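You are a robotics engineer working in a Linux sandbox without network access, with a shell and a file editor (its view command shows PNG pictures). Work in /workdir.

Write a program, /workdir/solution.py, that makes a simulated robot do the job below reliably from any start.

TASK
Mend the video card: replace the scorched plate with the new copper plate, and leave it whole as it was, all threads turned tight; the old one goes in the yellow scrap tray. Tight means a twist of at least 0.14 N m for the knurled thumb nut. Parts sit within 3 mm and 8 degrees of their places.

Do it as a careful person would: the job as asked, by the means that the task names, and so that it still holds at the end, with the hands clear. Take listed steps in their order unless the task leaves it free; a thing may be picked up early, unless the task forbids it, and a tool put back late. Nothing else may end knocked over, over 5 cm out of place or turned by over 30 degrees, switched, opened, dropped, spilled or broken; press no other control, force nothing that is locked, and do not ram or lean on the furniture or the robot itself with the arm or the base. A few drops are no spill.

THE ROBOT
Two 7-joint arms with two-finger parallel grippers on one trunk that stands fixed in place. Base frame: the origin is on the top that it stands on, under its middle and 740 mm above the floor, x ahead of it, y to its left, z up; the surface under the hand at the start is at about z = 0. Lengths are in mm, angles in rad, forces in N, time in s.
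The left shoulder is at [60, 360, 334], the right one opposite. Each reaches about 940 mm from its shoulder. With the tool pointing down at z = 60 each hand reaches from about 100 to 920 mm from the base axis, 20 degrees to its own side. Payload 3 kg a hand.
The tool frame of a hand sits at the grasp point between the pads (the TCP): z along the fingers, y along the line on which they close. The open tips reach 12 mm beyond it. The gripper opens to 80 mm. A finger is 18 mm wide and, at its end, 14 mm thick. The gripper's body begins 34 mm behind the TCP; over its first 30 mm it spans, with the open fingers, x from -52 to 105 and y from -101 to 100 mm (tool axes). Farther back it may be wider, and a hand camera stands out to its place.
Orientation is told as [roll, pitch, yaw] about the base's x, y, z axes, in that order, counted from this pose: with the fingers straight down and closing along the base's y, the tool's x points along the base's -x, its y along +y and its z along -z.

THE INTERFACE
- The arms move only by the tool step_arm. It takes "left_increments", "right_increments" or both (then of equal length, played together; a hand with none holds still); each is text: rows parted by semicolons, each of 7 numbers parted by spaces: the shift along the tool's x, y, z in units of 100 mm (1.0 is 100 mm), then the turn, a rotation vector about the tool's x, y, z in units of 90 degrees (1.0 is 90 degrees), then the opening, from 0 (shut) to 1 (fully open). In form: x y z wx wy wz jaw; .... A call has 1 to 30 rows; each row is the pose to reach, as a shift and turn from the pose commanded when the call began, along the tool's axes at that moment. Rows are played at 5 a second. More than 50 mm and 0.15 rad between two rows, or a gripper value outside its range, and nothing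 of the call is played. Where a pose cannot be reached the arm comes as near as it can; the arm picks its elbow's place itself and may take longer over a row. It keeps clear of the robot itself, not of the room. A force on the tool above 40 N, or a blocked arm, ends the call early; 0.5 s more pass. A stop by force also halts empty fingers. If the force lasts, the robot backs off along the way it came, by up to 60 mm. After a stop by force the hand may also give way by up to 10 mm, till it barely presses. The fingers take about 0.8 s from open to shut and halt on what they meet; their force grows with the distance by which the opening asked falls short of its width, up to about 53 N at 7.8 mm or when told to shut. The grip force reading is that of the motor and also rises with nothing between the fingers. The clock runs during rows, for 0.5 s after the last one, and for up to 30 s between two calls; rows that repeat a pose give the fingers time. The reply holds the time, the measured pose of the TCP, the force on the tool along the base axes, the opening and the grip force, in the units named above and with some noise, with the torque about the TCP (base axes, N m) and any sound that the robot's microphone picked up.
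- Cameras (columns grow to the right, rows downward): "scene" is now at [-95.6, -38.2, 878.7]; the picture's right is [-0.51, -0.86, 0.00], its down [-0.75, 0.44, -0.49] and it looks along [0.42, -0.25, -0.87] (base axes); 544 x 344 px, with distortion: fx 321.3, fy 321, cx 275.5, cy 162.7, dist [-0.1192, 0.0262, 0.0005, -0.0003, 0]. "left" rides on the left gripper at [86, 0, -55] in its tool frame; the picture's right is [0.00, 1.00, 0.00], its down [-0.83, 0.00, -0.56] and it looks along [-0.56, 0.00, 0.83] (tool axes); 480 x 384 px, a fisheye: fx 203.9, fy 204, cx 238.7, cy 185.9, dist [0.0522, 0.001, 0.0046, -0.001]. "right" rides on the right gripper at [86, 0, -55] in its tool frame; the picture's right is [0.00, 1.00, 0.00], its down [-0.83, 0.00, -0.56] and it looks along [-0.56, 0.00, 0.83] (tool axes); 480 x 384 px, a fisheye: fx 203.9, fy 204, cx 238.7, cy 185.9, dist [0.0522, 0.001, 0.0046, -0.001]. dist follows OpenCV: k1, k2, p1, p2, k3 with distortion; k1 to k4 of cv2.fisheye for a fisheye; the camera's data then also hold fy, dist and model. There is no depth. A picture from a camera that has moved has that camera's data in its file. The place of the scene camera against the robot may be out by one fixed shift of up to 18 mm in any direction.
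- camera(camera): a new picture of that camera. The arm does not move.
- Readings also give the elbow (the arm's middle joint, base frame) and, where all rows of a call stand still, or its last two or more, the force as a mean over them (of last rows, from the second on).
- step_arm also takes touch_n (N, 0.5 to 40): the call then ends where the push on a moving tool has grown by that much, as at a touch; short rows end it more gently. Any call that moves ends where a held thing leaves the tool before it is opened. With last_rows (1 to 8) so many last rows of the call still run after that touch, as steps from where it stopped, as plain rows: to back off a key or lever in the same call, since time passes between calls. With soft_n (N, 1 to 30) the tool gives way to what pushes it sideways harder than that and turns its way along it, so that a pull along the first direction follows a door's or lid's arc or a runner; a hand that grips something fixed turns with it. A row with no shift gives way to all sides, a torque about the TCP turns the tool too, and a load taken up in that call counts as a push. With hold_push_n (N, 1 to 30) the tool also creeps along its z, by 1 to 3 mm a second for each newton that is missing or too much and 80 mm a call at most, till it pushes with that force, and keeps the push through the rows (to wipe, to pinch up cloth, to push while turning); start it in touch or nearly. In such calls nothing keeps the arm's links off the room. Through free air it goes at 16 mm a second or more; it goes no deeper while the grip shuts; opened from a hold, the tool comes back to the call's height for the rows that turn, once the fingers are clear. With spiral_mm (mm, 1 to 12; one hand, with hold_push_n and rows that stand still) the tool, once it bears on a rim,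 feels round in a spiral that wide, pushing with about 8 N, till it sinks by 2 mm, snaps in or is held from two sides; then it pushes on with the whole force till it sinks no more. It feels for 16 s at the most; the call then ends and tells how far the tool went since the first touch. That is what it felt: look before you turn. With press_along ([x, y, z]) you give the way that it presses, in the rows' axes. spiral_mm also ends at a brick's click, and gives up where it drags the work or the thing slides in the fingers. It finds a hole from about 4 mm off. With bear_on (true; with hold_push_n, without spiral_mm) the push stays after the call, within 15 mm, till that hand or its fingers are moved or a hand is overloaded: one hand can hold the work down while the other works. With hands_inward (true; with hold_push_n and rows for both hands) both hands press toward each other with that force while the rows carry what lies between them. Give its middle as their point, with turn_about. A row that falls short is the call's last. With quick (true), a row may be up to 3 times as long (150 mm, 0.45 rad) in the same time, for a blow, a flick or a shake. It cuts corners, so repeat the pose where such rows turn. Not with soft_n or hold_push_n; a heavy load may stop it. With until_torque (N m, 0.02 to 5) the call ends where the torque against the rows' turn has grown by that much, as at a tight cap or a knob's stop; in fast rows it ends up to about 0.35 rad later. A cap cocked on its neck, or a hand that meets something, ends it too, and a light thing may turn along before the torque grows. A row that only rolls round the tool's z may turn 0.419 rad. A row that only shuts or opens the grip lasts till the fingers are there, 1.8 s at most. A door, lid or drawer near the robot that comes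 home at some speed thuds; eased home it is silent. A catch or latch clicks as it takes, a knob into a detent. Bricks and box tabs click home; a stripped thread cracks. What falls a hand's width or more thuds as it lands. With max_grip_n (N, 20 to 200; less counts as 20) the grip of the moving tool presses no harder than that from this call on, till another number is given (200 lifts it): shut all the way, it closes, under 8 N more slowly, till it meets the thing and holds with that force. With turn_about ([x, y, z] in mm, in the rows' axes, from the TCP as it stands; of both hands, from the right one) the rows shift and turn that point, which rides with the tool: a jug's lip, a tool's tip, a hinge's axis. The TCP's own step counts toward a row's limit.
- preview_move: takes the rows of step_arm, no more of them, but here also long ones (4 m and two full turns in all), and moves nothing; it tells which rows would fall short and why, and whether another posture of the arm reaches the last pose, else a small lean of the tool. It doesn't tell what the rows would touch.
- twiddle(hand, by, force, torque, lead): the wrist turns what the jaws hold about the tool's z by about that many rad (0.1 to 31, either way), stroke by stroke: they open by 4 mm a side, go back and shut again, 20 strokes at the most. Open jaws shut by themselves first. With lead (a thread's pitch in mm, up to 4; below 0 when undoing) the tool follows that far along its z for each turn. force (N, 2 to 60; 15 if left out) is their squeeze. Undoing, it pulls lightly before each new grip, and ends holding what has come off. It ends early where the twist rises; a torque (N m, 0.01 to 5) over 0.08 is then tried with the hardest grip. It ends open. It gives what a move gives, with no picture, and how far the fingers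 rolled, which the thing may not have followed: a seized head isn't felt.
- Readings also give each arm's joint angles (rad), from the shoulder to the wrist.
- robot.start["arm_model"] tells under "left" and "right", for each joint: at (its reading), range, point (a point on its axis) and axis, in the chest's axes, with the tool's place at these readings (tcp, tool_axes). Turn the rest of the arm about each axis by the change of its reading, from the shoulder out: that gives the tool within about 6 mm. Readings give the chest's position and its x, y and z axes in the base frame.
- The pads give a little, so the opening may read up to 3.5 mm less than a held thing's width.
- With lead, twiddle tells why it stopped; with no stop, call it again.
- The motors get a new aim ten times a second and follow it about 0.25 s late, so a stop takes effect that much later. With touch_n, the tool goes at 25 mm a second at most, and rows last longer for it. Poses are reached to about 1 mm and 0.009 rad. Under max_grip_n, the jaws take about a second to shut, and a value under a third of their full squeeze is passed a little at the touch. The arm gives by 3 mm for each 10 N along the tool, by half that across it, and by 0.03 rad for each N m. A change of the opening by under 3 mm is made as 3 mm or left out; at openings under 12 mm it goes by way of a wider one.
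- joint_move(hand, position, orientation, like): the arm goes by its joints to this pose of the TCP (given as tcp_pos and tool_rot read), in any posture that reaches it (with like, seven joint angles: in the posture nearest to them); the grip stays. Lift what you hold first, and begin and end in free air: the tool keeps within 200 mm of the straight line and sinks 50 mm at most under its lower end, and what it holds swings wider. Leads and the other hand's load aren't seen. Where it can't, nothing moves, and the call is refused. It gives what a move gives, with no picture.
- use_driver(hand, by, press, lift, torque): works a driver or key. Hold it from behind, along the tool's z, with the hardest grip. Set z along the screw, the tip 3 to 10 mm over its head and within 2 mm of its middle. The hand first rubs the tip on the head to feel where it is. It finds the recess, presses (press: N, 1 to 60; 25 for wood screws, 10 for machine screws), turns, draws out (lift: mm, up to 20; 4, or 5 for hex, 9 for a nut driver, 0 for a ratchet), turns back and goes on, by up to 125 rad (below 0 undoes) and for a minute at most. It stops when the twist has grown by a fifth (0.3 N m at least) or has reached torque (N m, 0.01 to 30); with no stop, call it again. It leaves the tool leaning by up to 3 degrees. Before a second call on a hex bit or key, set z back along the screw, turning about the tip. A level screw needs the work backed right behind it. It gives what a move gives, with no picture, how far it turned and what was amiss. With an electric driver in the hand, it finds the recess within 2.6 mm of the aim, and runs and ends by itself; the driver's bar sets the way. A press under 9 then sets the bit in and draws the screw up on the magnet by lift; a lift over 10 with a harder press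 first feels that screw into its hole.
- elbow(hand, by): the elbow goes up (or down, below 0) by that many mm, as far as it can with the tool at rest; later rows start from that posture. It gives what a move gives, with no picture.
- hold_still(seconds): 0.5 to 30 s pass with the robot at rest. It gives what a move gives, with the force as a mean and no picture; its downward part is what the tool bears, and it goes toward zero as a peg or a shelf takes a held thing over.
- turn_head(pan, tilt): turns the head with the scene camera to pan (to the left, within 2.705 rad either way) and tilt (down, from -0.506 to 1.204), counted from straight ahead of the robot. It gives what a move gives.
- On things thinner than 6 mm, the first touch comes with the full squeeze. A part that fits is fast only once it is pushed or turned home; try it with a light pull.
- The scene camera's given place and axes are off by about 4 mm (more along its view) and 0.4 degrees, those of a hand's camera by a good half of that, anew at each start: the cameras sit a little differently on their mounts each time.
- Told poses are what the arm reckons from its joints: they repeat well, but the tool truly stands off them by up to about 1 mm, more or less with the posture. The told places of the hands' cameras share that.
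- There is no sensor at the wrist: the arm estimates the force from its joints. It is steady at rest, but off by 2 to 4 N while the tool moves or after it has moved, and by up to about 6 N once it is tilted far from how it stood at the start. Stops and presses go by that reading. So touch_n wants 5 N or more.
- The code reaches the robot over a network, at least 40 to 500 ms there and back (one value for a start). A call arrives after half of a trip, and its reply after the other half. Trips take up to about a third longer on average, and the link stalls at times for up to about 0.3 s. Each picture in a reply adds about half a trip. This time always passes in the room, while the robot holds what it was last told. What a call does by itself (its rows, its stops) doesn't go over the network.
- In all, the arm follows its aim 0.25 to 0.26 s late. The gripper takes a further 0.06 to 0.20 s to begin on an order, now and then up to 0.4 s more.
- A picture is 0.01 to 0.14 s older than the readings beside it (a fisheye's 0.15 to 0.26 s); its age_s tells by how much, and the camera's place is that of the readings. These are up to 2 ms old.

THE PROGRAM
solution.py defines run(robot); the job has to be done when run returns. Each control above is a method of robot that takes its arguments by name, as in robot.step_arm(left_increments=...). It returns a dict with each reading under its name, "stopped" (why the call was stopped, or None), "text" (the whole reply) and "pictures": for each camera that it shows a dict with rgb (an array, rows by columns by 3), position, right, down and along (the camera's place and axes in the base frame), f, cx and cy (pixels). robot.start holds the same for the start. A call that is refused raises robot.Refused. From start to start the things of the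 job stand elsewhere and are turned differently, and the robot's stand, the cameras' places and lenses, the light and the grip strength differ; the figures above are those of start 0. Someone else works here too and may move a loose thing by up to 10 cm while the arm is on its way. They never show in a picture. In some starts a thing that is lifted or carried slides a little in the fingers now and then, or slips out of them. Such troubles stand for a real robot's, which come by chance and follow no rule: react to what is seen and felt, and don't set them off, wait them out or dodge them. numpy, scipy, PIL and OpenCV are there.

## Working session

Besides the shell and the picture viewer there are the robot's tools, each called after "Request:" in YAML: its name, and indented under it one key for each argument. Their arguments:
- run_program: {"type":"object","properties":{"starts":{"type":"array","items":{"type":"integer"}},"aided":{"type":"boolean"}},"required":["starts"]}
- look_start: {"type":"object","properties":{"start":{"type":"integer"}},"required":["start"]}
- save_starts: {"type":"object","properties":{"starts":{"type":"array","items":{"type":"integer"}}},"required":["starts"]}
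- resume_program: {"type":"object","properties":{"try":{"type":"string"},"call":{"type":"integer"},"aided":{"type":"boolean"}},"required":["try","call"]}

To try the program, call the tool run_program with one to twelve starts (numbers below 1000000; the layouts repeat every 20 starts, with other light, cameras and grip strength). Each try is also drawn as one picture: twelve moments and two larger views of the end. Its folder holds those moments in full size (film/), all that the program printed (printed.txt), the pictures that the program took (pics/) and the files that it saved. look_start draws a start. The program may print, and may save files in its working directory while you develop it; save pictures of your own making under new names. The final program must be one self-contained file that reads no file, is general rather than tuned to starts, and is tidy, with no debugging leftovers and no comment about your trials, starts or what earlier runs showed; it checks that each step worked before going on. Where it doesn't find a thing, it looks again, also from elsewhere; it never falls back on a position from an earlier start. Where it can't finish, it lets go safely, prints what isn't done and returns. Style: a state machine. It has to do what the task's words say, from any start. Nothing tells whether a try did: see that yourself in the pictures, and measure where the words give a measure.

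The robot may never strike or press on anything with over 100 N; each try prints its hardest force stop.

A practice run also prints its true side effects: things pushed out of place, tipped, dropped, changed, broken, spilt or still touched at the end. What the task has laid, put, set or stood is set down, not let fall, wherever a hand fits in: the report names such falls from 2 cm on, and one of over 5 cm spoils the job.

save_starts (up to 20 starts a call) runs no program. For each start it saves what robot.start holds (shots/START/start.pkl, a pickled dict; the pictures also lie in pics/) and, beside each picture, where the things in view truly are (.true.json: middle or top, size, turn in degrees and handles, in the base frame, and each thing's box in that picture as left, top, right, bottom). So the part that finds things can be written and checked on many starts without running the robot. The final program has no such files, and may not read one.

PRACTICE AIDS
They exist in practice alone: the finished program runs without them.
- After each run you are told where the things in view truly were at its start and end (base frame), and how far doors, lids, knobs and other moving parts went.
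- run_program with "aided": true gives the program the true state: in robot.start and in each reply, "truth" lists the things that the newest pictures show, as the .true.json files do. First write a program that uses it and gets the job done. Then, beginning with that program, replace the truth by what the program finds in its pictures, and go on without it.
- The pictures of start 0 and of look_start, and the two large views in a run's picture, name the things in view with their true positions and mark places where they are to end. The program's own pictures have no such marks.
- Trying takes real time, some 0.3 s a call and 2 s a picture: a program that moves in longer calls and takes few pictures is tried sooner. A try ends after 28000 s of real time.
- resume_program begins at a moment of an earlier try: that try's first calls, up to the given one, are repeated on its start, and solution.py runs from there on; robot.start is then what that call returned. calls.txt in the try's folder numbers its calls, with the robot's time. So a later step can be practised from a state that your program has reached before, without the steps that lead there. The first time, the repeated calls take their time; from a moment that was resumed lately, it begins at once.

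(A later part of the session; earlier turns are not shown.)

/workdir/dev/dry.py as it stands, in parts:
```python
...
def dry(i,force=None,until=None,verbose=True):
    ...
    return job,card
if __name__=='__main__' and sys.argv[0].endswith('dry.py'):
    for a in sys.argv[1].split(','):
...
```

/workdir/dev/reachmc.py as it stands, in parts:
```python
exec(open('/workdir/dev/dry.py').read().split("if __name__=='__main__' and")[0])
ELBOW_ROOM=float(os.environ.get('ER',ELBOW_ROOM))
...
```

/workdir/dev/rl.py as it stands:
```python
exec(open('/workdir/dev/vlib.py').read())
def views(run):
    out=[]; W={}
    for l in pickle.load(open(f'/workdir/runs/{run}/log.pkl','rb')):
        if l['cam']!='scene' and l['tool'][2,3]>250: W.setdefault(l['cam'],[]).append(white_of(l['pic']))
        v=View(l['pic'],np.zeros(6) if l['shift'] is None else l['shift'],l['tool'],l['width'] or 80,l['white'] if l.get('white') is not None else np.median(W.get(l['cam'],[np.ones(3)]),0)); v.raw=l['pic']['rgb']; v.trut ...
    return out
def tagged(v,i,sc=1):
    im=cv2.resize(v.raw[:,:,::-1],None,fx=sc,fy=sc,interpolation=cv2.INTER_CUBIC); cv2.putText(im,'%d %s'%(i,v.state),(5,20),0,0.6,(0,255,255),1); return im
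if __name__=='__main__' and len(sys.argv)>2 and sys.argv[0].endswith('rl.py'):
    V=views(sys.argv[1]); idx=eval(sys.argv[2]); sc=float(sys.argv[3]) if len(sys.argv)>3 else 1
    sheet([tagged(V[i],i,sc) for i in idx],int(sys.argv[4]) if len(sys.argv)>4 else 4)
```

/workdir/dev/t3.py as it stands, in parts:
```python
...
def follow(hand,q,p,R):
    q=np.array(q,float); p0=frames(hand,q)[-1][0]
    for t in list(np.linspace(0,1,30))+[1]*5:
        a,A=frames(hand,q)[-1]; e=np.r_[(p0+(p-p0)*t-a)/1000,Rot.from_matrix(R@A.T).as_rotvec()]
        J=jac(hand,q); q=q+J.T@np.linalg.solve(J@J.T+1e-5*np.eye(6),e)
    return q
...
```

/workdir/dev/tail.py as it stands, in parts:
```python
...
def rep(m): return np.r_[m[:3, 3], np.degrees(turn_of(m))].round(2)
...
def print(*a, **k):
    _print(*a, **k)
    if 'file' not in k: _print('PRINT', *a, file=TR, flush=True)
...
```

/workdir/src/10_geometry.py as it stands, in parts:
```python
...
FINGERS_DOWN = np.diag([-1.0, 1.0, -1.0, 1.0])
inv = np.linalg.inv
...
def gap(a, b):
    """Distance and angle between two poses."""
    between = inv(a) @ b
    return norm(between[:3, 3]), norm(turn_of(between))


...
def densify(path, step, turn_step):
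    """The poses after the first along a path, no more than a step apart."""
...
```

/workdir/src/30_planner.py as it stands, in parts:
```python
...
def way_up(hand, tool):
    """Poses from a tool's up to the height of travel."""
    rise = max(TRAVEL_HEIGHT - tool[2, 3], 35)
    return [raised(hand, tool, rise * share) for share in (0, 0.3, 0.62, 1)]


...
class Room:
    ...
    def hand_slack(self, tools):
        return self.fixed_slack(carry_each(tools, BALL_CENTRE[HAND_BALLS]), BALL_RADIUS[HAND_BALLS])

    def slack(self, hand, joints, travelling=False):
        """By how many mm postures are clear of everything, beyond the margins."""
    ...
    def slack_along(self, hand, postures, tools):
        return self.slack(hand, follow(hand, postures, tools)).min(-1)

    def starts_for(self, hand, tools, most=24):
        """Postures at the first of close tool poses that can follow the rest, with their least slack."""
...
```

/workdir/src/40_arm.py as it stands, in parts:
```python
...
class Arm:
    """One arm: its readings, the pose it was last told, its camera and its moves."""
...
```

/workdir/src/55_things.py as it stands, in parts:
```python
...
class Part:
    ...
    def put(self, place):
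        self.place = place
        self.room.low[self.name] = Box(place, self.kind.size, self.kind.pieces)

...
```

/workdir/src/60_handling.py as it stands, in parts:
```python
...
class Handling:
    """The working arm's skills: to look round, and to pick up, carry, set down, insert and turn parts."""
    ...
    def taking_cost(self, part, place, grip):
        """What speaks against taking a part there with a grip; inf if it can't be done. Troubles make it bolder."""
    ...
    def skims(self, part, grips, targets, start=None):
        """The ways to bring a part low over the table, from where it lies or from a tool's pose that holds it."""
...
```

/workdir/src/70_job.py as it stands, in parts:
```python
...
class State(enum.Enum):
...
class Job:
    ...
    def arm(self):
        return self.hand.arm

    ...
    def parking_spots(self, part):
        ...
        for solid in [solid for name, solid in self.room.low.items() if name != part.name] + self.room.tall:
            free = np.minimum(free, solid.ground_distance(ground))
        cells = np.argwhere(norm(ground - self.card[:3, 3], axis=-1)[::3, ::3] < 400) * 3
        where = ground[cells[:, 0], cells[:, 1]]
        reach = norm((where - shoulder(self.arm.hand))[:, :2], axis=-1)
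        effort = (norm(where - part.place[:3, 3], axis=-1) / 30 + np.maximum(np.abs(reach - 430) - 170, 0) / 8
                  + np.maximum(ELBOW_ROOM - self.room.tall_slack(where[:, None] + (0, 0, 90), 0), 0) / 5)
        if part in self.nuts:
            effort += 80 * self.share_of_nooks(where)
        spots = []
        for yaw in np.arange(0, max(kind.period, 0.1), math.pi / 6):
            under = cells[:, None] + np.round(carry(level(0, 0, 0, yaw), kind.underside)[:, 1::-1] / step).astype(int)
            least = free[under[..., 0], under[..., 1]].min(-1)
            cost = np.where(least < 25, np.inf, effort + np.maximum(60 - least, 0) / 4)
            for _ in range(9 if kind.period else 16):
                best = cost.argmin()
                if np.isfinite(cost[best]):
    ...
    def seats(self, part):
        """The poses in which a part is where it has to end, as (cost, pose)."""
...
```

```bash
cd /workdir; export OMP_NUM_THREADS=1; (timeout 560 python3 dev/dry.py 0,1,3,10,11,13,14,17 > tmp/dA.txt 2>&1 &) ; timeout 500 python3 dev/dry.py 18 v | cut -c1-200; timeout 300 python3 dev/dry.py 4,6,9,15 | cut -c1-300; cat tmp/dA.txt | cut -c1-250
```

```text
18 right SURVEY F+ hops 20 slack 17 2s {'right': -3.7, 'left': -24.1} low views 4 
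18 right UNDO_NUT0 F+ hops 4 slack 9 3s stroke -1.6 tilt 0.20 
18 right PARK_NUT0 F+ hops 0 slack 9 8s [ 375. -135.   90.]
18 right UNDO_NUT1 F+ hops 5 slack 3 10s stroke -2.4 tilt 0.00 
18 right PARK_NUT1 F+ hops 0 slack 4 5s [195.  30. 180.]
18 right PARK_COOLER F+ hops 11 slack 1 4s [ 285. -240. -150.]
18 right PARK_COOLER F- hops 12 slack 4 9s [-195.  -75.  120.]
18 right SCRAP_OLD_PLATE n hops 9 slack 6 4s 
18 right FIT_NEW_PLATE n hops 3 slack 17 2s 
18 right SEAT_COOLER F+ hops 12 slack 3 73s HIGH 
18 right SEAT_COOLER F- hops 16 slack 8 8s HIGH 
18 right SET_NUT1 F- hops 10 slack 7 9s 
18 right TIGHTEN_NUT1 F+ hops 15 slack 18 6s stroke 1.6 tilt 0.00 
18 right SET_NUT0 F+ hops 4 slack 4 8s 
18 right TIGHTEN_NUT0 F+ hops 2 slack 7 1s stroke 1.6 tilt 0.20 
18 right INSPECT F+ hops 9 slack 7 1s 
4 left DONE F+/15/11/1s F+/1/9/11s F+/0/9/10s F+/3/9/13s F+/0/8/1s F+/4/9/7s F+/2/9/5s !n/14/9/11s n/3/9/3s F-/5/13/3s n/6/9/2s F+/5/13/9s F+/1/12/9s F+/2/9/9s F+/1/12/7s F+/9/10/1s
6 left DONE F+/15/11/2s F+/1/9/10s F+/0/9/6s F+/3/9/13s F+/0/8/1s F+/5/-8/4s F+/3/9/4s F-/12/9/5s n/9/7/2s n/3/9/4s n/3/8/2s F+/4/13/9s F+/1/12/8s F+/2/9/10s F+/1/15/7s F+/8/9/1s
9 left DONE F+/15/11/2s F+/1/9/10s F+/0/9/8s F+/2/9/13s F+/0/9/1s F+/4/6/5s F+/3/9/5s F-/10/9/4s n/13/1/10s n/7/8/5s n/2/7/3s n/4/9/7s F+/3/9/8s n/3/9/8s F+/3/9/7s F+/8/10/1s
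0 right DONE F-/20/8/3s F+/12/9/4s F+/0/9/9s F+/3/9/11s F+/0/9/1s F+/4/9/7s F-/11/6/3s F-/2/7/5s n/7/6/2s n/3/9/3s n/4/9/4s F-/11/9/10s F+/11/15/7s F+/3/6/7s F+/2/5/1s F+/7/6/1s
1 right DONE F-/18/8/11s F+/12/9/4s F+/0/9/11s F+/4/9/12s F+/0/9/1s F+/4/9/7s F-/11/6/1s F-/2/3/4s n/6/18/3s n/2/9/3s n/5/9/4s F-/11/9/10s F+/11/15/8s F+/4/6/8s F+/2/5/1s F+/7/6/1s
3 right DONE F-/18/8/3s F+/12/9/4s F+/0/9/9s F+/2/9/11s F+/0/9/1s F+/4/9/7s F-/11/6/3s F-/12/8/5s n/6/13/3s n/4/9/3s n/5/9/4s F-/11/9/10s F+/11/15/7s F+/3/6/7s F+/2/5/1s F+/7/6/1s
10 right DONE F-/20/8/3s F+/12/9/4s F+/0/9/9s F+/3/9/12s F+/0/9/1s F+/4/9/8s F-/11/6/3s F-/3/7/6s n/7/21/4s n/2/8/3s n/5/9/4s F-/11/9/10s F+/11/15/8s F+/3/6/7s F+/2/5/1s F+/7/6/1s
11 right DONE F+/16/15/2s F+/4/8/10s F+/0/8/10s F+/3/9/3s F+/0/9/1s F+/6/-8/9s F+/3/8/3s n/6/18/3s n/3/9/2s !F-/10/5/28s !F+/11/9/4s F-/12/8/11s F+/11/6/2s F+/5/8/8s F+/1/21/6s F+/5/9/1s
```

```bash
cd /workdir; pkill -f dry.py; export OMP_NUM_THREADS=1; sed -i 's/effort += 80 \* self/effort += 35 * self/' src/70_job.py; (timeout 560 python3 dev/reachmc.py 8,19,2 > tmp/mcA.txt 2>&1 &) ; timeout 560 python3 dev/reachmc.py 18,16,12 > tmp/mcB.txt 2>&1; sleep 5; cat tmp/mcA.txt tmp/mcB.txt | cut -c1-220; grep -n "^==\|PRINT" runs/046_start148/trace.txt | head -30
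```

```text
8 left SET_NUT n/12/15/2s n/2/17/3s n/0/34/5s F+/5/9/10s F+/0/9/1s F+/4/6/5s n/4/17/2s n/4/19/4s n/2/19/3s n/1/22/1s F+/5/9/3s
    8 left first nut [315. -95.] slack 162 {'p': 27, 's': 0, 'x': 0, 'o': 0, 'N': 0}
    8 left second nut [315. 340.] slack 134 {'p': 37, 's': 11, 'x': 0, 'o': 0, 'N': 0}
19 right FIT_NEW_PLATE copper plate TROUBLE the fingers met something at the copper plate SHORT ['move', 'hover', '<genexpr>', 'straddle'] 4/6 [ 113. -136.   26.] [-1.83 -0.28  2.86  2.82 -2.11 -0.09 -1.55] SHORT ['move'
19 right SET_NUT n/12/26/2s F+/5/9/11s F+/0/9/3s n/7/19/3s n/0/83/0s n/4/13/3s n/2/12/2s F-/5/14/6s <right> F-/11/9/4s n/5/12/2s n/2/13/2s
    19 right first nut [ 300. -195.] slack 151 {'p': 25, 's': 5, 'x': 0, 'o': 0, 'N': 0}
    19 right second nut [285. 120.] slack 194 {'p': 37, 's': 3, 'x': 0, 'o': 0, 'N': 0}
2 right SET_NUT F-/18/8/3s F+/12/9/4s F+/0/9/10s F+/3/9/12s F+/0/9/1s F+/4/9/8s F-/11/6/3s F-/2/3/5s n/6/17/3s n/3/9/3s n/5/9/4s
    2 right first nut [ 305. -460.] slack 142 {'p': 17, 's': 1, 'x': 0, 'o': 0, 'N': 0}
    2 right second nut [ 335. -130.] slack 175 {'p': 38, 's': 2, 'x': 0, 'o': 0, 'N': 0}
18 right SET_NUT F+/20/17/2s F+/4/9/2s F+/0/9/8s F+/4/3/9s F+/0/-0/7s F+/1/4/8s F-/15/4/10s n/9/6/4s n/3/17/2s !F+/12/3/74s !F-/15/8/4s
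    18 right first nut [ 275. -525.] slack 147 {'p': 12, 's': 4, 'x': 0, 'o': 0, 'N': 0}
    18 right second nut [ 260. -600.] slack 175 {'p': 15, 's': 2, 'x': 0, 'o': 0, 'N': 0}
16 right UNDO_NUT1 second nut TROUBLE the arm found no way 3s
16 left SET_NUT F+/14/16/2s n/3/12/4s n/0/16/11s <left> n/11/18/6s n/0/19/0s n/1/7/3s n/2/10/2s n/4/9/7s n/6/6/3s n/1/16/1s n/2/7/1s
    16 left first nut [265. -39.] slack 185 {'p': 25, 's': 3, 'x': 0, 'o': 0, 'N': 0}
    16 left second nut [ 212. -135.] slack 165 {'p': 23, 's': 5, 'x': 0, 'o': 0, 'N': 0}
12 left SET_NUT n/12/15/2s n/2/17/3s n/0/34/5s F+/5/9/11s F+/0/9/1s F+/4/6/5s n/4/17/2s n/4/19/4s n/2/19/2s n/1/22/1s n/4/9/3s
    12 left first nut [315. -95.] slack 173 {'p': 27, 's': 2, 'x': 0, 'o': 0, 'N': 0}
    12 left second nut [315. 340.] slack 131 {'p': 35, 's': 13, 'x': 0, 'o': 0, 'N': 0}
1:== SURVEY None right t0
46:== UNDO_NUT first nut left t47
82:== PARK_NUT first nut left t138
93:== UNDO_NUT second nut left t154
132:== PARK_NUT second nut left t255
141:== PARK_COOLER shroud left t269
165:== PARK_COOLER heat sink left t304
189:== SCRAP_OLD_PLATE scorched plate left t338
216:== FIT_NEW_PLATE copper plate left t372
246:== SEAT_COOLER heat sink left t401
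280:== SEAT_COOLER shroud left t440
316:== SET_NUT second nut left t485
324:PRINT Trouble at "put the thumb nuts back": the second nut is not where it was.
325:== RECOVER second nut left t497
502:== SET_NUT second nut left t524
505:PRINT Trouble at "put the thumb nuts back": the arm found no way.
506:== RECOVER second nut left t524
760:PRINT Trouble at "put things right after a trouble": the arm found no way.
761:== RECOVER second nut left t584
1014:== SET_NUT second nut left t598
1017:PRINT Trouble at "put the thumb nuts back": the arm found no way.
1018:== RECOVER second nut left t598
1332:PRINT Trouble at "put things right after a trouble": the arm found no way.
1333:== RECOVER second nut left t633
1623:== SET_NUT second nut left t676
1626:PRINT Trouble at "put the thumb nuts back": the arm found no way.
1627:== RECOVER second nut left t676
1934:PRINT Trouble at "put things right after a trouble": the arm found no way.
1935:== RECOVER second nut left t717
2294:== SET_NUT second nut right t862
```

```bash
cd /workdir; export OMP_NUM_THREADS=1; sed -i 's/effort += 35 \* self/effort += 50 * self/' src/70_job.py; cat > dev/rev.py <<'E'
exec(open('/workdir/dev/dry.py').read().split("if __name__=='__main__' and")[0])
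REC={}
_bring=Handling.bring
def bring(s,targets):
    q0=s.arm.joints.copy(); a0=s.arm.aim.copy(); part=s.carried; g=inv(s.held)
    t=_bring(s,targets); REC[part.name]=(q0,s.arm.joints.copy(),g,t); return t
Handling.bring=bring
_wo=Arm.way_on
def way_on(s,o):
    d=_wo(s,o); REC['way']=d[2]; REC.setdefault('ways',[]).append(d[2]); return d
Arm.way_on=way_on
i=int(sys.argv[1])
job,card=dry(i,until=State.SEAT_COOLER,verbose=False); h=job.hand; hand=job.arm.hand; room=job.room
for part,way in ((job.sink,REC['ways'][3]),(job.shroud,REC['ways'][2])):
    q0,q1,g,t=REC[part.name]
    print(part.name,'parked',rep(t),'grip',rep(g@FINGERS_DOWN),q0,q1)
    room.low.pop(part.name)
    gg=min((x for _,x in part.kind.grips+part.kind.spare_grips),key=lambda x:gap(x,g)[0]+50*gap(x,g)[1])
    print(' spare',any(gg is x for _,x in part.kind.spare_grips),' taking',h.taking_cost(part,part.place,gg))
    up=way_up(hand,part.place@gg); qtop=follow(hand,[q1],densify([way[-1]]+up,30,0.3))[0,-1]
    print(' top',qtop,room.slack(hand,qtop),room.slack(hand,qtop,True))
    for c,path,d in h.skims(part,[(0,gg)],job.seats(part)):
        tools=densify(path,30,0.3)
        print('   opt',round(c,1),'from top',room.slack_along(hand,[qtop],tools).round(1),'starts',room.starts_for(hand,path[:1]+tools)[1].round(1),'all',room.starts_for(hand,path[:1]+tools,999)[1].round(1), 'hand',room.hand_slack(tools).min().round(1))
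    part.put(part.home)
E
(timeout 500 python3 dev/rev.py 11 > tmp/a.txt 2>&1 &); timeout 500 python3 dev/rev.py 18; sleep 10; cat tmp/a.txt
```

```text
18 right SEAT_COOLER F+/20/17/2s F+/4/9/2s F+/0/9/8s F+/4/3/9s F+/0/-0/7s F+/1/4/8s F-/15/4/10s n/9/6/4s n/3/17/2s
heat sink parked [ 170. -135.   28.    0.    0.   30.] grip [ -36.     -0.     -9.88   26.9     0.   -177.98] [-1.39 -0.43  1.91  2.73 -2.8  -0.44  1.76] [-0.65 -0.25  2.02  2.87 -2.86  0.03  0.61]
 spare False  taking 0.0
 top [-0.06 -0.3   1.39  2.8  -2.85 -0.26  0.53] 5.532575508328421 -5.635641245528415
   opt 6.3 from top [-24.1] starts [] all [] hand -23.9
   opt 10.3 from top [-10.9] starts [] all [] hand 3.6
shroud parked [ 185. -705.   29.   -0.   -0. -180.] grip [92.5   0.    2.55  0.   11.46  0.  ] [-1.9   0.4   1.54  2.8   2.62 -0.45 -1.43] [-2.34  0.56  0.87  2.35  2.63 -0.46 -1.08]
 spare True  taking 0.0
 top [-2.49  0.49  1.03  2.35  2.72 -0.55 -1.16] 9.0 -2.613156056226333
   opt 4.7 from top [3.8] starts [] all [] hand 3.9
   opt 8.7 from top [-12.4] starts [] all [] hand -12.4
   opt 8.7 from top [4.9] starts [] all [] hand 5.0
11 right SEAT_COOLER F+/16/15/2s F+/4/8/9s F+/0/8/9s F+/3/9/2s F+/0/9/1s F+/6/-8/9s F+/3/8/3s n/6/18/3s n/3/9/2s
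heat sink parked [ 350. -380.   28.    0.    0.  -90.] grip [ 48.     0.   -10.45   0.    11.46   0.  ] [-1.73  0.35  1.31  2.78  2.73 -0.39 -1.6 ] [-1.13  0.56  0.9   2.47  2.54 -0.43 -1.3 ]
 spare False  taking 0.0
 top [-1.38  0.47  1.15  2.48  2.69 -0.56 -1.43] 9.0 -4.9049868982612805
   opt 0.0 from top [8.3] starts [] all [] hand 8.4
   opt 4.0 from top [7.3] starts [] all [] hand 8.4
   opt 4.0 from top [8.3] starts [] all [] hand 8.4
   opt 8.0 from top [-8.] starts [] all [] hand 8.4
   opt 8.0 from top [2.4] starts [] all [] hand 2.4
shroud parked [ 155. -740.   29.   -0.   -0. -180.] grip [38.    0.    2.55  0.   11.46  0.  ] [-1.88  0.38  1.54  2.8   2.68 -0.43 -1.48] [-2.2   0.61  0.8   2.22  2.66 -0.5  -1.07]
 spare False  taking 0.0
 top [-2.31  0.54  0.92  2.22  2.74 -0.58 -1.13] 7.228015496090883 -8.0
   opt 4.7 from top [2.2] starts [] all [] hand 2.3
   opt 8.7 from top [-6.3] starts [] all [] hand -6.3
   opt 8.7 from top [2.2] starts [] all [] hand 2.3
   opt 12.7 from top [2.2] starts [] all [] hand 2.3
```

```bash
cd /workdir; cat dev/slips.py | head -20; ls runs | wc -l; grep -h "PRINT Trouble" runs/0{39,40,42,46}_*/trace.txt | sed 's/first nut/nut/; s/second nut/nut/' | sort | uniq -c | sort -rn
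```

```text
import glob,re,sys
n=0
for f in sorted(glob.glob('/workdir/runs/0[2-9][0-9]_*/trace.txt')):
    L=open(f).read().split('\n')
    if any('STRESS' in l for l in L): continue
    n+=1
    for i,l in enumerate(L):
        if l.startswith('PRINT') and ('slipped out' in l or 'not where it was' in l or 'held up on' in l):
            name=re.search(r'": the (.*?) (slipped|is not|was held)',l).group(1)
            key={'heat sink':'sink','copper plate':'copper','scorched plate':'scorched'}.get(name,name.split()[-1])
            last=[x for x in L[max(0,i-4):i] if re.match(r' +#\d+ t',x)]
            pos=re.search(r'\[[-\d., ]+\]',last[-1]).group(0) if last else ''
            pic=next((x for x in L[i:i+40] if 'picture' in x),'')
            print(f.split('/')[-2],l.split('"')[1][:22].ljust(22),l.split('": the ')[1][:30].ljust(30),pos,'->',[p.strip() for p in pic.split('picture')[-1].split(';') if key in p])
print(n)
214
     15 PRINT Trouble at "put the thumb nuts back": the arm found no way.
     12 PRINT Trouble at "undo the thumb nuts": the arm found no way.
     11 PRINT Trouble at "put things right after a trouble": the arm found no way.
     11 PRINT Trouble at "put the thumb nuts back": the nut is not where it was.
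      8 PRINT Trouble at "put things right after a trouble": the shroud is not to be seen.
      8 PRINT Trouble at "put the thumb nuts back": the nut slid in the fingers.
      8 PRINT Trouble at "fit the copper plate": the copper plate does not go into its place.
      3 PRINT Trouble at "take the shroud and the heat sink off": the shroud slipped out of the fingers.
      3 PRINT Trouble at "put things right after a trouble": the nut is not where it was.
      3 PRINT Trouble at "put the heat sink and the shroud back": the shroud does not go into its place.
      3 PRINT Trouble at "put the heat sink and the shroud back": the heat sink does not go into its place.
      3 PRINT Trouble at "fit the copper plate": the copper plate slid in the fingers.
      2 PRINT Trouble at "take the thumb nuts off": the nut slipped out of the fingers.
      2 PRINT Trouble at "put the thumb nuts back": the nut slipped out of the fingers.
      2 PRINT Trouble at "put the heat sink and the shroud back": the shroud slipped out of the fingers.
      2 PRINT Trouble at "fit the copper plate": the copper plate slipped out of the fingers.
      2 PRINT Trouble at "find the card, the tray and the copper plate": the shroud does not show clearly.
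      1 PRINT Trouble at "take the shroud and the heat sink off": the heat sink slipped out of the fingers.
      1 PRINT Trouble at "put things right after a trouble": the nut slipped out of the fingers.
      1 PRINT Trouble at "put things right after a trouble": the nut is not to be seen.
      1 PRINT Trouble at "put the thumb nuts back": the nut does not go into its place.
      1 PRINT Trouble at "put the scorched plate in the tray": the tray is not where it was.
      1 PRINT Trouble at "put the scorched plate in the tray": the scorched plate slipped out of the fingers.
      1 PRINT Trouble at "put the scorched plate in the tray": the fingers missed the scorched plate.
      1 PRINT Trouble at "put the heat sink and the shroud back": the shroud is not where it was.
      1 PRINT Trouble at "put the heat sink and the shroud back": the fingers met something at the heat sink.
      1 PRINT Trouble at "put the heat sink and the shroud back": the arm found no way.
```

```bash
cd /workdir; grep -n "^==\|PRINT" runs/046_start131/trace.txt; grep -n "picture" runs/046_start131/trace.txt | sed -n '17,40p' | cut -c1-330
```

```text
1:== SURVEY None right t0
58:== UNDO_NUT first nut right t64
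135:== PARK_NUT first nut right t214
146:== UNDO_NUT second nut right t238
218:== PARK_NUT second nut right t455
227:== PARK_COOLER shroud right t469
253:== PARK_COOLER heat sink right t508
277:PRINT Trouble at "take the shroud and the heat sink off": the heat sink slipped out of the fingers.
278:== RECOVER heat sink right t538
346:== SCRAP_OLD_PLATE scorched plate right t561
379:== FIT_NEW_PLATE copper plate right t630
414:== SEAT_COOLER heat sink right t662
428:PRINT Trouble at "put the heat sink and the shroud back": the fingers met something at the heat sink.
429:== RECOVER heat sink right t680
496:== SEAT_COOLER heat sink right t702
538:== SEAT_COOLER shroud right t778
555:PRINT Trouble at "put the heat sink and the shroud back": the shroud slipped out of the fingers.
556:== RECOVER shroud right t798
665:== SEAT_COOLER shroud right t824
697:== SET_NUT second nut right t872
727:== TIGHTEN_NUT second nut right t913
811:PRINT The second nut is tight with 0.46 N m.
812:== SET_NUT first nut right t1173
843:PRINT Trouble at "put the thumb nuts back": the first nut slipped out of the fingers.
844:== RECOVER first nut right t1221
1101:== SET_NUT first nut right t1238
1151:== TIGHTEN_NUT first nut right t1324
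1235:PRINT The first nut is tight with 0.27 N m.
1236:== INSPECT None right t1491
1259:PRINT The card is mended.
242:   #217 picture 16 sink [246.0, -380.0, 30.0] y-90.0 t0; fan [245.0, -347.0, 42.0] y-90.0 t0; fan [246.0, -413.0, 42.0] y-90.0 t0; shroud [246.0, -380.0, 91.0] y-90.0 t0
251:   #224 picture 17 sink [246.0, -380.0, 30.0] y-90.0 t0; fan [245.0, -347.0, 42.0] y-90.0 t0; fan [246.0, -413.0, 42.0] y-90.0 t0; shroud [184.0, -125.0, 15.0] y-30.0 t0
260:   #231 picture 18 sink [246.0, -380.0, 30.0] y-90.0 t0; fan [245.0, -347.0, 42.0] y-90.0 t0; fan [246.0, -413.0, 42.0] y-90.0 t0; shroud [184.0, -125.0, 15.0] y-30.0 t0
272:   #242 picture 19 sink [245.0, -380.0, 87.0] y-90.0 t0; fan [245.0, -346.0, 99.0] y-90.0 t0; fan [245.0, -412.0, 99.0] y-90.0 t0; shroud [184.0, -125.0, 15.0] y-30.0 t0
287:   #253 picture 20 sink [336.0, -383.0, 10.0] y-88.0 t0; fan [335.0, -350.0, 22.0] y-88.0 t0; fan [346.0, -421.0, 26.0] y-88.0 t0; shroud [184.0, -125.0, 15.0] y-30.0 t0
290:   #256 picture 21 sink [336.0, -383.0, 10.0] y-88.0 t0; fan [335.0, -350.0, 22.0] y-88.0 t0; fan [346.0, -421.0, 26.0] y-88.0 t0; shroud [184.0, -125.0, 15.0] y-30.0 t0
293:   #259 picture 22 sink [336.0, -383.0, 10.0] y-88.0 t0; fan [335.0, -350.0, 22.0] y-88.0 t0; fan [346.0, -421.0, 26.0] y-88.0 t0; shroud [184.0, -125.0, 15.0] y-30.0 t0
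296:   #262 picture 23 sink [336.0, -383.0, 10.0] y-88.0 t0; fan [335.0, -350.0, 22.0] y-88.0 t0; fan [346.0, -421.0, 26.0] y-88.0 t0; shroud [184.0, -125.0, 15.0] y-30.0 t0
351:   #267 picture 24 scorched [245.0, -380.0, 17.0] y-90.0 t0; tray [366.0, -668.0, 12.0] y-90.0 t0
366:   #281 picture 25 scorched [246.0, -379.0, 41.0] y-90.0 t0; tray [366.0, -668.0, 12.0] y-90.0 t0
371:   #284 picture 26 scorched [368.0, -667.0, 40.0] y-89.0 t0; tray [366.0, -668.0, 12.0] y-90.0 t0
377:   #289 picture 27 scorched [369.0, -668.0, 7.0] y-89.0 t0; tray [366.0, -668.0, 12.0] y-90.0 t0
386:   #296 picture 28 copper [142.0, -541.0, 16.0] y-72.0 t0
393:   #302 picture 29 copper [141.0, -540.0, 41.0] y-71.0 t0
398:   #305 picture 30 copper [244.0, -379.0, 62.0] y-89.0 t0
401:   #306 picture 31 copper [244.0, -379.0, 62.0] y-89.0 t0
411:   #314 picture 32 copper [245.0, -380.0, 17.0] y-89.0 t0
412:   #315 picture 33 copper [245.0, -380.0, 17.0] y-89.0 t0
423:   #324 picture 34 sink [336.0, -383.0, 10.0] y-88.0 t0; fan [335.0, -350.0, 22.0] y-88.0 t0; fan [346.0, -421.0, 26.0] y-88.0 t0; shroud [184.0, -125.0, 15.0] y-30.0 t0
437:   #335 picture 35 sink [330.0, -381.0, 10.0] y-92.0 t0; fan [331.0, -349.0, 22.0] y-92.0 t0; fan [361.0, -420.0, 26.0] y-92.0 t71; shroud [184.0, -125.0, 15.0] y-30.0 t0
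440:   #338 picture 36 sink [330.0, -381.0, 10.0] y-92.0 t0; fan [331.0, -349.0, 22.0] y-92.0 t0; fan [361.0, -420.0, 26.0] y-92.0 t71; shroud [184.0, -125.0, 15.0] y-30.0 t0
443:   #341 picture 37 sink [330.0, -381.0, 10.0] y-92.0 t0; fan [331.0, -349.0, 22.0] y-92.0 t0; fan [361.0, -420.0, 26.0] y-92.0 t71; shroud [184.0, -125.0, 15.0] y-30.0 t0
446:   #344 picture 38 sink [330.0, -381.0, 10.0] y-92.0 t0; fan [331.0, -349.0, 22.0] y-92.0 t0; fan [361.0, -420.0, 26.0] y-92.0 t71; shroud [184.0, -125.0, 15.0] y-30.0 t0
503:   #351 picture 39 sink [330.0, -381.0, 10.0] y-92.0 t0; fan [331.0, -349.0, 22.0] y-92.0 t0; fan [361.0, -420.0, 26.0] y-92.0 t71; shroud [184.0, -125.0, 15.0] y-30.0 t0
```

```bash
cd /workdir; export OMP_NUM_THREADS=1; python3 dev/slips.py | cut -c1-200 | tail -70; python3 dev/rl.py 046_start131 "[18,20,21,22,35,37]" 1.3 3
```

```text
033_start3 fit the copper plate   copper plate slipped out of th [231.0, -374.9, 94.4] -> ['32 copper [216.0, -393.0, 11.0] y27.0 t163']
033_start3 put the thumb nuts bac first nut slipped out of the f [350.4, -451.2, 54.8] -> ['52 nut [245.0, -194.0, 64.0] y-36.0 t0', 'nut [327.0, -435.0, 9.0] y-122.0 t90']
034_start0 take the shroud and th heat sink slipped out of the f [320.8, -280.5, 78.1] -> ['19 sink [353.0, -280.0, 19.0] y-90.0 t173']
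034_start1 put the heat sink and  shroud slipped out of the fing [245.2, -228.4, 108.1] -> ['shroud [345.0, -274.0, 29.0] y-104.0 t90']
034_start12 fit the copper plate   copper plate slipped out of th [194.2, 70.7, 61.4] -> ['27 copper [188.0, 37.0, 19.0] y101.0 t170']
034_start13 take the shroud and th shroud slipped out of the fing [188.7, -525.1, 108.4] -> ['shroud [249.0, -447.0, 34.0] y-140.0 t25']
034_start15 put the scorched plate scorched plate slipped out of  [118.5, -101.7, 124.5] -> ['22 scorched [158.0, -106.0, 6.0] y99.0 t172']
034_start15 put the scorched plate scorched plate is not where it [158.0, -106.0, 42.5] -> []
034_start15 fit the copper plate   copper plate slipped out of th [217.7, -78.1, 115.0] -> ['45 copper [198.0, -77.0, 14.0] y37.0 t19']
034_start19 take the shroud and th shroud slipped out of the fing [195.6, -27.8, 106.7] -> ['shroud [195.0, -30.0, 38.0] y-90.0 t0']
034_start19 put the thumb nuts bac first nut slipped out of the f [239.0, -144.5, 88.8] -> ['52 nut [195.0, 56.0, 63.0] y-155.0 t0', 'nut [257.0, -154.0, 12.0] y-2.0 t0']
034_start2 put the scorched plate scorched plate slipped out of  [268.1, -334.5, 91.8] -> ['22 scorched [253.0, -333.0, 15.0] y87.0 t180']
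034_start2 put things right after heat sink slipped out of the f [253.4, -244.4, 109.3] -> []
034_start5 put the thumb nuts bac second nut slipped out of the  [194.1, 156.0, 92.4] -> ['39 nut [138.0, 87.0, 9.0] y175.0 t90', 'nut [315.0, -95.0, 12.0] y11.0 t0']
034_start7 put the heat sink and  heat sink slipped out of the f [195.5, 70.3, 93.6] -> ['31 sink [221.0, 67.0, 29.0] y-90.0 t14']
034_start7 put the thumb nuts bac first nut slipped out of the f [278.0, -70.9, 66.6] -> ['50 nut [195.0, 156.0, 64.0] y-131.0 t0', 'nut [273.0, -71.0, 9.0] y63.0 t90']
034_start9 take the thumb nuts of first nut slipped out of the f [223.2, 122.6, 92.0] -> ['11 nut [319.0, 255.0, 64.0] y-135.0 t0', 'nut [219.0, 124.0, 64.0] y-52.0 t0']
034_start9 take the thumb nuts of second nut slipped out of the  [339.3, 346.6, 54.3] -> ['20 nut [338.0, 335.0, 12.0] y-111.0 t0', 'nut [257.0, 45.0, 12.0] y-66.0 t0']
034_start9 take the shroud and th shroud slipped out of the fing [258.7, 194.1, 106.2] -> ['shroud [258.0, 194.0, 38.0] y-135.0 t0']
036_start120 put the heat sink and  shroud is not where it was.    [233.7, -15.6, 64.6] -> ['shroud [274.0, -15.0, 15.0] y-150.0 t0']
036_start124 put the thumb nuts bac second nut is not where it was [227.6, 566.3, 58.5] -> ['38 nut [164.0, 517.0, 9.0] y-38.0 t90', 'nut [345.0, 364.0, 12.0] y-15.0 t0']
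036_start124 put things right after second nut is not where it was [370.6, 472.4, 114.3] -> ['45 nut [369.0, 478.0, 9.0] y-166.0 t90', 'nut [345.0, 364.0, 12.0] y-15.0 t0']
036_start124 put things right after second nut is not where it was [416.0, 432.3, 114.8] -> ['53 nut [410.0, 434.0, 9.0] y-105.0 t90', 'nut [345.0, 364.0, 12.0] y-15.0 t0']
036_start131 take the thumb nuts of first nut slipped out of the f [294.5, -498.6, 78.7] -> ['11 nut [245.0, -294.0, 64.0] y-90.0 t0', 'nut [204.0, -563.0, 9.0] y-60.0 t90']
036_start136 take the thumb nuts of first nut slipped out of the f [255.3, -49.7, 56.3] -> ['11 nut [35.0, -185.0, 64.0] y45.0 t0', 'nut [255.0, -32.0, 9.0] y135.0 t90']
036_start136 take the shroud and th shroud slipped out of the fing [94.7, -123.6, 94.0] -> ['shroud [95.0, -124.0, 38.0] y45.0 t0']
036_start136 put the thumb nuts bac first nut is not where it was. [259.1, -28.5, 55.7] -> ['61 nut [35.0, -185.0, 64.0] y-32.0 t0', 'nut [286.0, -117.0, 9.0] y43.0 t90']
036_start136 put things right after first nut is not where it was. [269.2, -108.1, 114.4] -> ['77 nut [35.0, -185.0, 64.0] y-32.0 t0', 'nut [276.0, -108.0, 9.0] y105.0 t90']
036_start136 put things right after first nut is not where it was. [301.2, -45.6, 115.1] -> ['85 nut [35.0, -185.0, 64.0] y-32.0 t0', 'nut [308.0, -48.0, 9.0] y75.0 t90']
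036_start138 put the heat sink and  shroud is not where it was.    [260.8, -636.5, 65.2] -> ['shroud [247.0, -776.0, 15.0] y-90.0 t0']
036_start139 put the thumb nuts bac first nut is not where it was. [315.9, -194.1, 57.9] -> ['43 nut [195.0, 56.0, 64.0] y-51.0 t0', 'nut [247.0, -202.0, 9.0] y-16.0 t90']
039_start109 put the thumb nuts bac second nut is not where it was [228.6, 565.6, 58.3] -> ['38 nut [241.0, 482.0, 9.0] y41.0 t90', 'nut [353.0, 354.0, 12.0] y-81.0 t0']
039_start109 put things right after second nut is not where it was [352.8, 443.1, 114.9] -> ['46 nut [349.0, 442.0, 9.0] y105.0 t90', 'nut [353.0, 354.0, 12.0] y-81.0 t0']
039_start113 put the thumb nuts bac second nut slipped out of the  [349.3, -544.7, 51.6] -> ['47 nut [351.0, -544.0, 12.0] y21.0 t0', 'nut [366.0, -467.0, 12.0] y0.0 t0']
039_start113 put the thumb nuts bac first nut is not where it was. [365.8, -467.5, 58.2] -> ['57 nut [245.0, -294.0, 64.0] y-94.0 t0', 'nut [421.0, -532.0, 9.0] y-60.0 t90']
039_start122 put the thumb nuts bac second nut is not where it was [172.7, -86.5, 58.1] -> ['47 nut [145.0, -130.0, 9.0] y109.0 t90', 'nut [260.0, -674.0, 12.0] y-45.0 t0']
039_start136 put the heat sink and  shroud slipped out of the fing [385.3, -77.3, 68.1] -> ['shroud [427.0, -59.0, 15.0] y58.0 t0']
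039_start139 put the heat sink and  shroud is not where it was.    [256.9, 195.5, 62.7] -> ['shroud [174.0, 166.0, 15.0] y-31.0 t0']
040_start106 take the thumb nuts of first nut slipped out of the f [191.0, 76.2, 88.3] -> ['11 nut [319.0, 255.0, 64.0] y-135.0 t0', 'nut [123.0, 197.0, 10.0] y9.0 t69']
040_start106 put the thumb nuts bac first nut is not where it was. [125.6, 187.3, 59.4] -> ['56 nut [319.0, 255.0, 64.0] y156.0 t0', 'nut [123.0, 197.0, 10.0] y9.0 t69']
040_start106 put things right after first nut slipped out of the f  -> ['74 nut [319.0, 255.0, 64.0] y156.0 t0', 'nut [215.0, -753.0, 438.0] y-3.0 t72']
040_start107 take the shroud and th shroud slipped out of the fing [195.4, 71.3, 106.2] -> ['shroud [196.0, 70.0, 38.0] y-90.0 t0']
040_start113 put the scorched plate scorched plate slipped out of  [300.4, -487.7, 96.0] -> ['40 scorched [326.0, -471.0, 3.0] y-86.0 t0']
040_start122 put the thumb nuts bac second nut is not where it was [173.4, -86.2, 58.3] -> ['42 nut [95.0, -111.0, 9.0] y37.0 t90', 'nut [243.0, -673.0, 12.0] y-75.0 t0']
040_start135 put the thumb nuts bac second nut is not where it was [-219.7, -326.6, 58.2] -> ['52 nut [-251.0, -404.0, 12.0] y70.0 t0', 'nut [268.0, -202.0, 12.0] y75.0 t0']
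040_start57 put the scorched plate tray is not where it was.      [360.4, -667.1, 57.1] -> ['tray [366.0, -668.0, 12.0] y-90.0 t0']
042_start106 take the shroud and th shroud slipped out of the fing [332.6, 347.8, 106.4] -> ['shroud [259.0, 377.0, 15.0] y-144.0 t180']
042_start113 take the thumb nuts of second nut slipped out of the  [244.5, -107.6, 56.1] -> ['14 nut [244.0, -138.0, 12.0] y-28.0 t0']
042_start113 fit the copper plate   copper plate slipped out of th [216.3, -454.9, 94.6] -> ['30 copper [192.0, -505.0, 6.0] y-156.0 t9']
042_start122 put the thumb nuts bac second nut is not where it was [173.6, -88.1, 58.0] -> ['39 nut [251.0, -48.0, 9.0] y-9.0 t90', 'nut [242.0, -673.0, 12.0] y-76.0 t0']
042_start125 take the shroud and th shroud slipped out of the fing [315.5, 296.2, 67.9] -> ['shroud [298.0, 264.0, 15.0] y-84.0 t0']
042_start136 put the thumb nuts bac second nut is not where it was [182.7, -188.5, 58.3] -> ['50 nut [162.0, -289.0, 9.0] y-116.0 t90', 'nut [267.0, -41.0, 12.0] y52.0 t0']
043_start106 roll the fallen shroud shroud is not where it was.    [306.2, 441.0, 65.6] -> ['8 shroud [259.0, 377.0, 15.0] y-144.0 t180']
043_start106 roll the fallen shroud shroud is not where it was.    [305.7, 441.0, 65.4] -> ['13 shroud [259.0, 377.0, 15.0] y-144.0 t180']
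043_start106 roll the fallen shroud shroud is not where it was.    [306.1, 440.8, 65.3] -> ['18 shroud [259.0, 377.0, 15.0] y-144.0 t180']
043_start106 roll the fallen shroud shroud is not where it was.    [305.6, 440.4, 65.6] -> ['23 shroud [259.0, 377.0, 15.0] y-144.0 t180']
043_start106 roll the fallen shroud shroud is not where it was.    [306.3, 440.6, 65.4] -> ['28 shroud [259.0, 377.0, 15.0] y-144.0 t180']
043_start106 roll the fallen shroud shroud is not where it was.    [333.9, 401.7, 65.2] -> ['32 shroud [259.0, 377.0, 15.0] y-144.0 t180']
043_start106 roll the fallen shroud shroud is not where it was.    [306.3, 441.2, 65.9] -> ['36 shroud [259.0, 377.0, 15.0] y-144.0 t180']
043_start106 roll the fallen shroud shroud is not where it was.    [306.0, 440.8, 66.0] -> []
046_start106 put the thumb nuts bac second nut is not where it was [354.7, 354.4, 57.9] -> ['40 nut [389.0, 291.0, 9.0] y-158.0 t90', 'nut [184.0, 15.0, 12.0] y-19.0 t0']
046_start106 put things right after second nut is not where it was [362.9, 380.4, 114.8] -> ['55 nut [356.0, 382.0, 9.0] y-105.0 t90', 'nut [184.0, 15.0, 12.0] y-19.0 t0']
046_start106 put things right after second nut is not where it was [383.7, 390.9, 115.0] -> ['63 nut [378.0, 389.0, 9.0] y-75.0 t90', 'nut [184.0, 15.0, 12.0] y-19.0 t0']
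046_start131 take the shroud and th heat sink slipped out of the f [349.8, -426.6, 55.3] -> ['20 sink [336.0, -383.0, 10.0] y-88.0 t0']
046_start131 put the heat sink and  shroud slipped out of the fing [216.7, -143.5, 50.0] -> ['shroud [186.0, -122.0, 15.0] y-29.0 t0']
046_start131 put the thumb nuts bac first nut slipped out of the f [364.4, -544.0, 53.1] -> ['58 nut [245.0, -294.0, 63.0] y180.0 t0', 'nut [365.0, -543.0, 12.0] y-67.0 t0']
046_start136 fit the copper plate   copper plate slipped out of th [100.5, -120.9, 65.1] -> ['37 copper [95.0, -114.0, 20.0] y24.0 t6']
046_start140 put the thumb nuts bac second nut is not where it was [275.9, -97.9, 57.8] -> ['39 nut [342.0, -169.0, 9.0] y72.0 t90', 'nut [350.0, -445.0, 12.0] y-45.0 t0']
046_start148 put the thumb nuts bac second nut is not where it was [76.0, 137.7, 58.0] -> ['40 nut [26.0, 74.0, 9.0] y61.0 t90', 'nut [316.0, -95.0, 12.0] y-10.0 t0']
154
```

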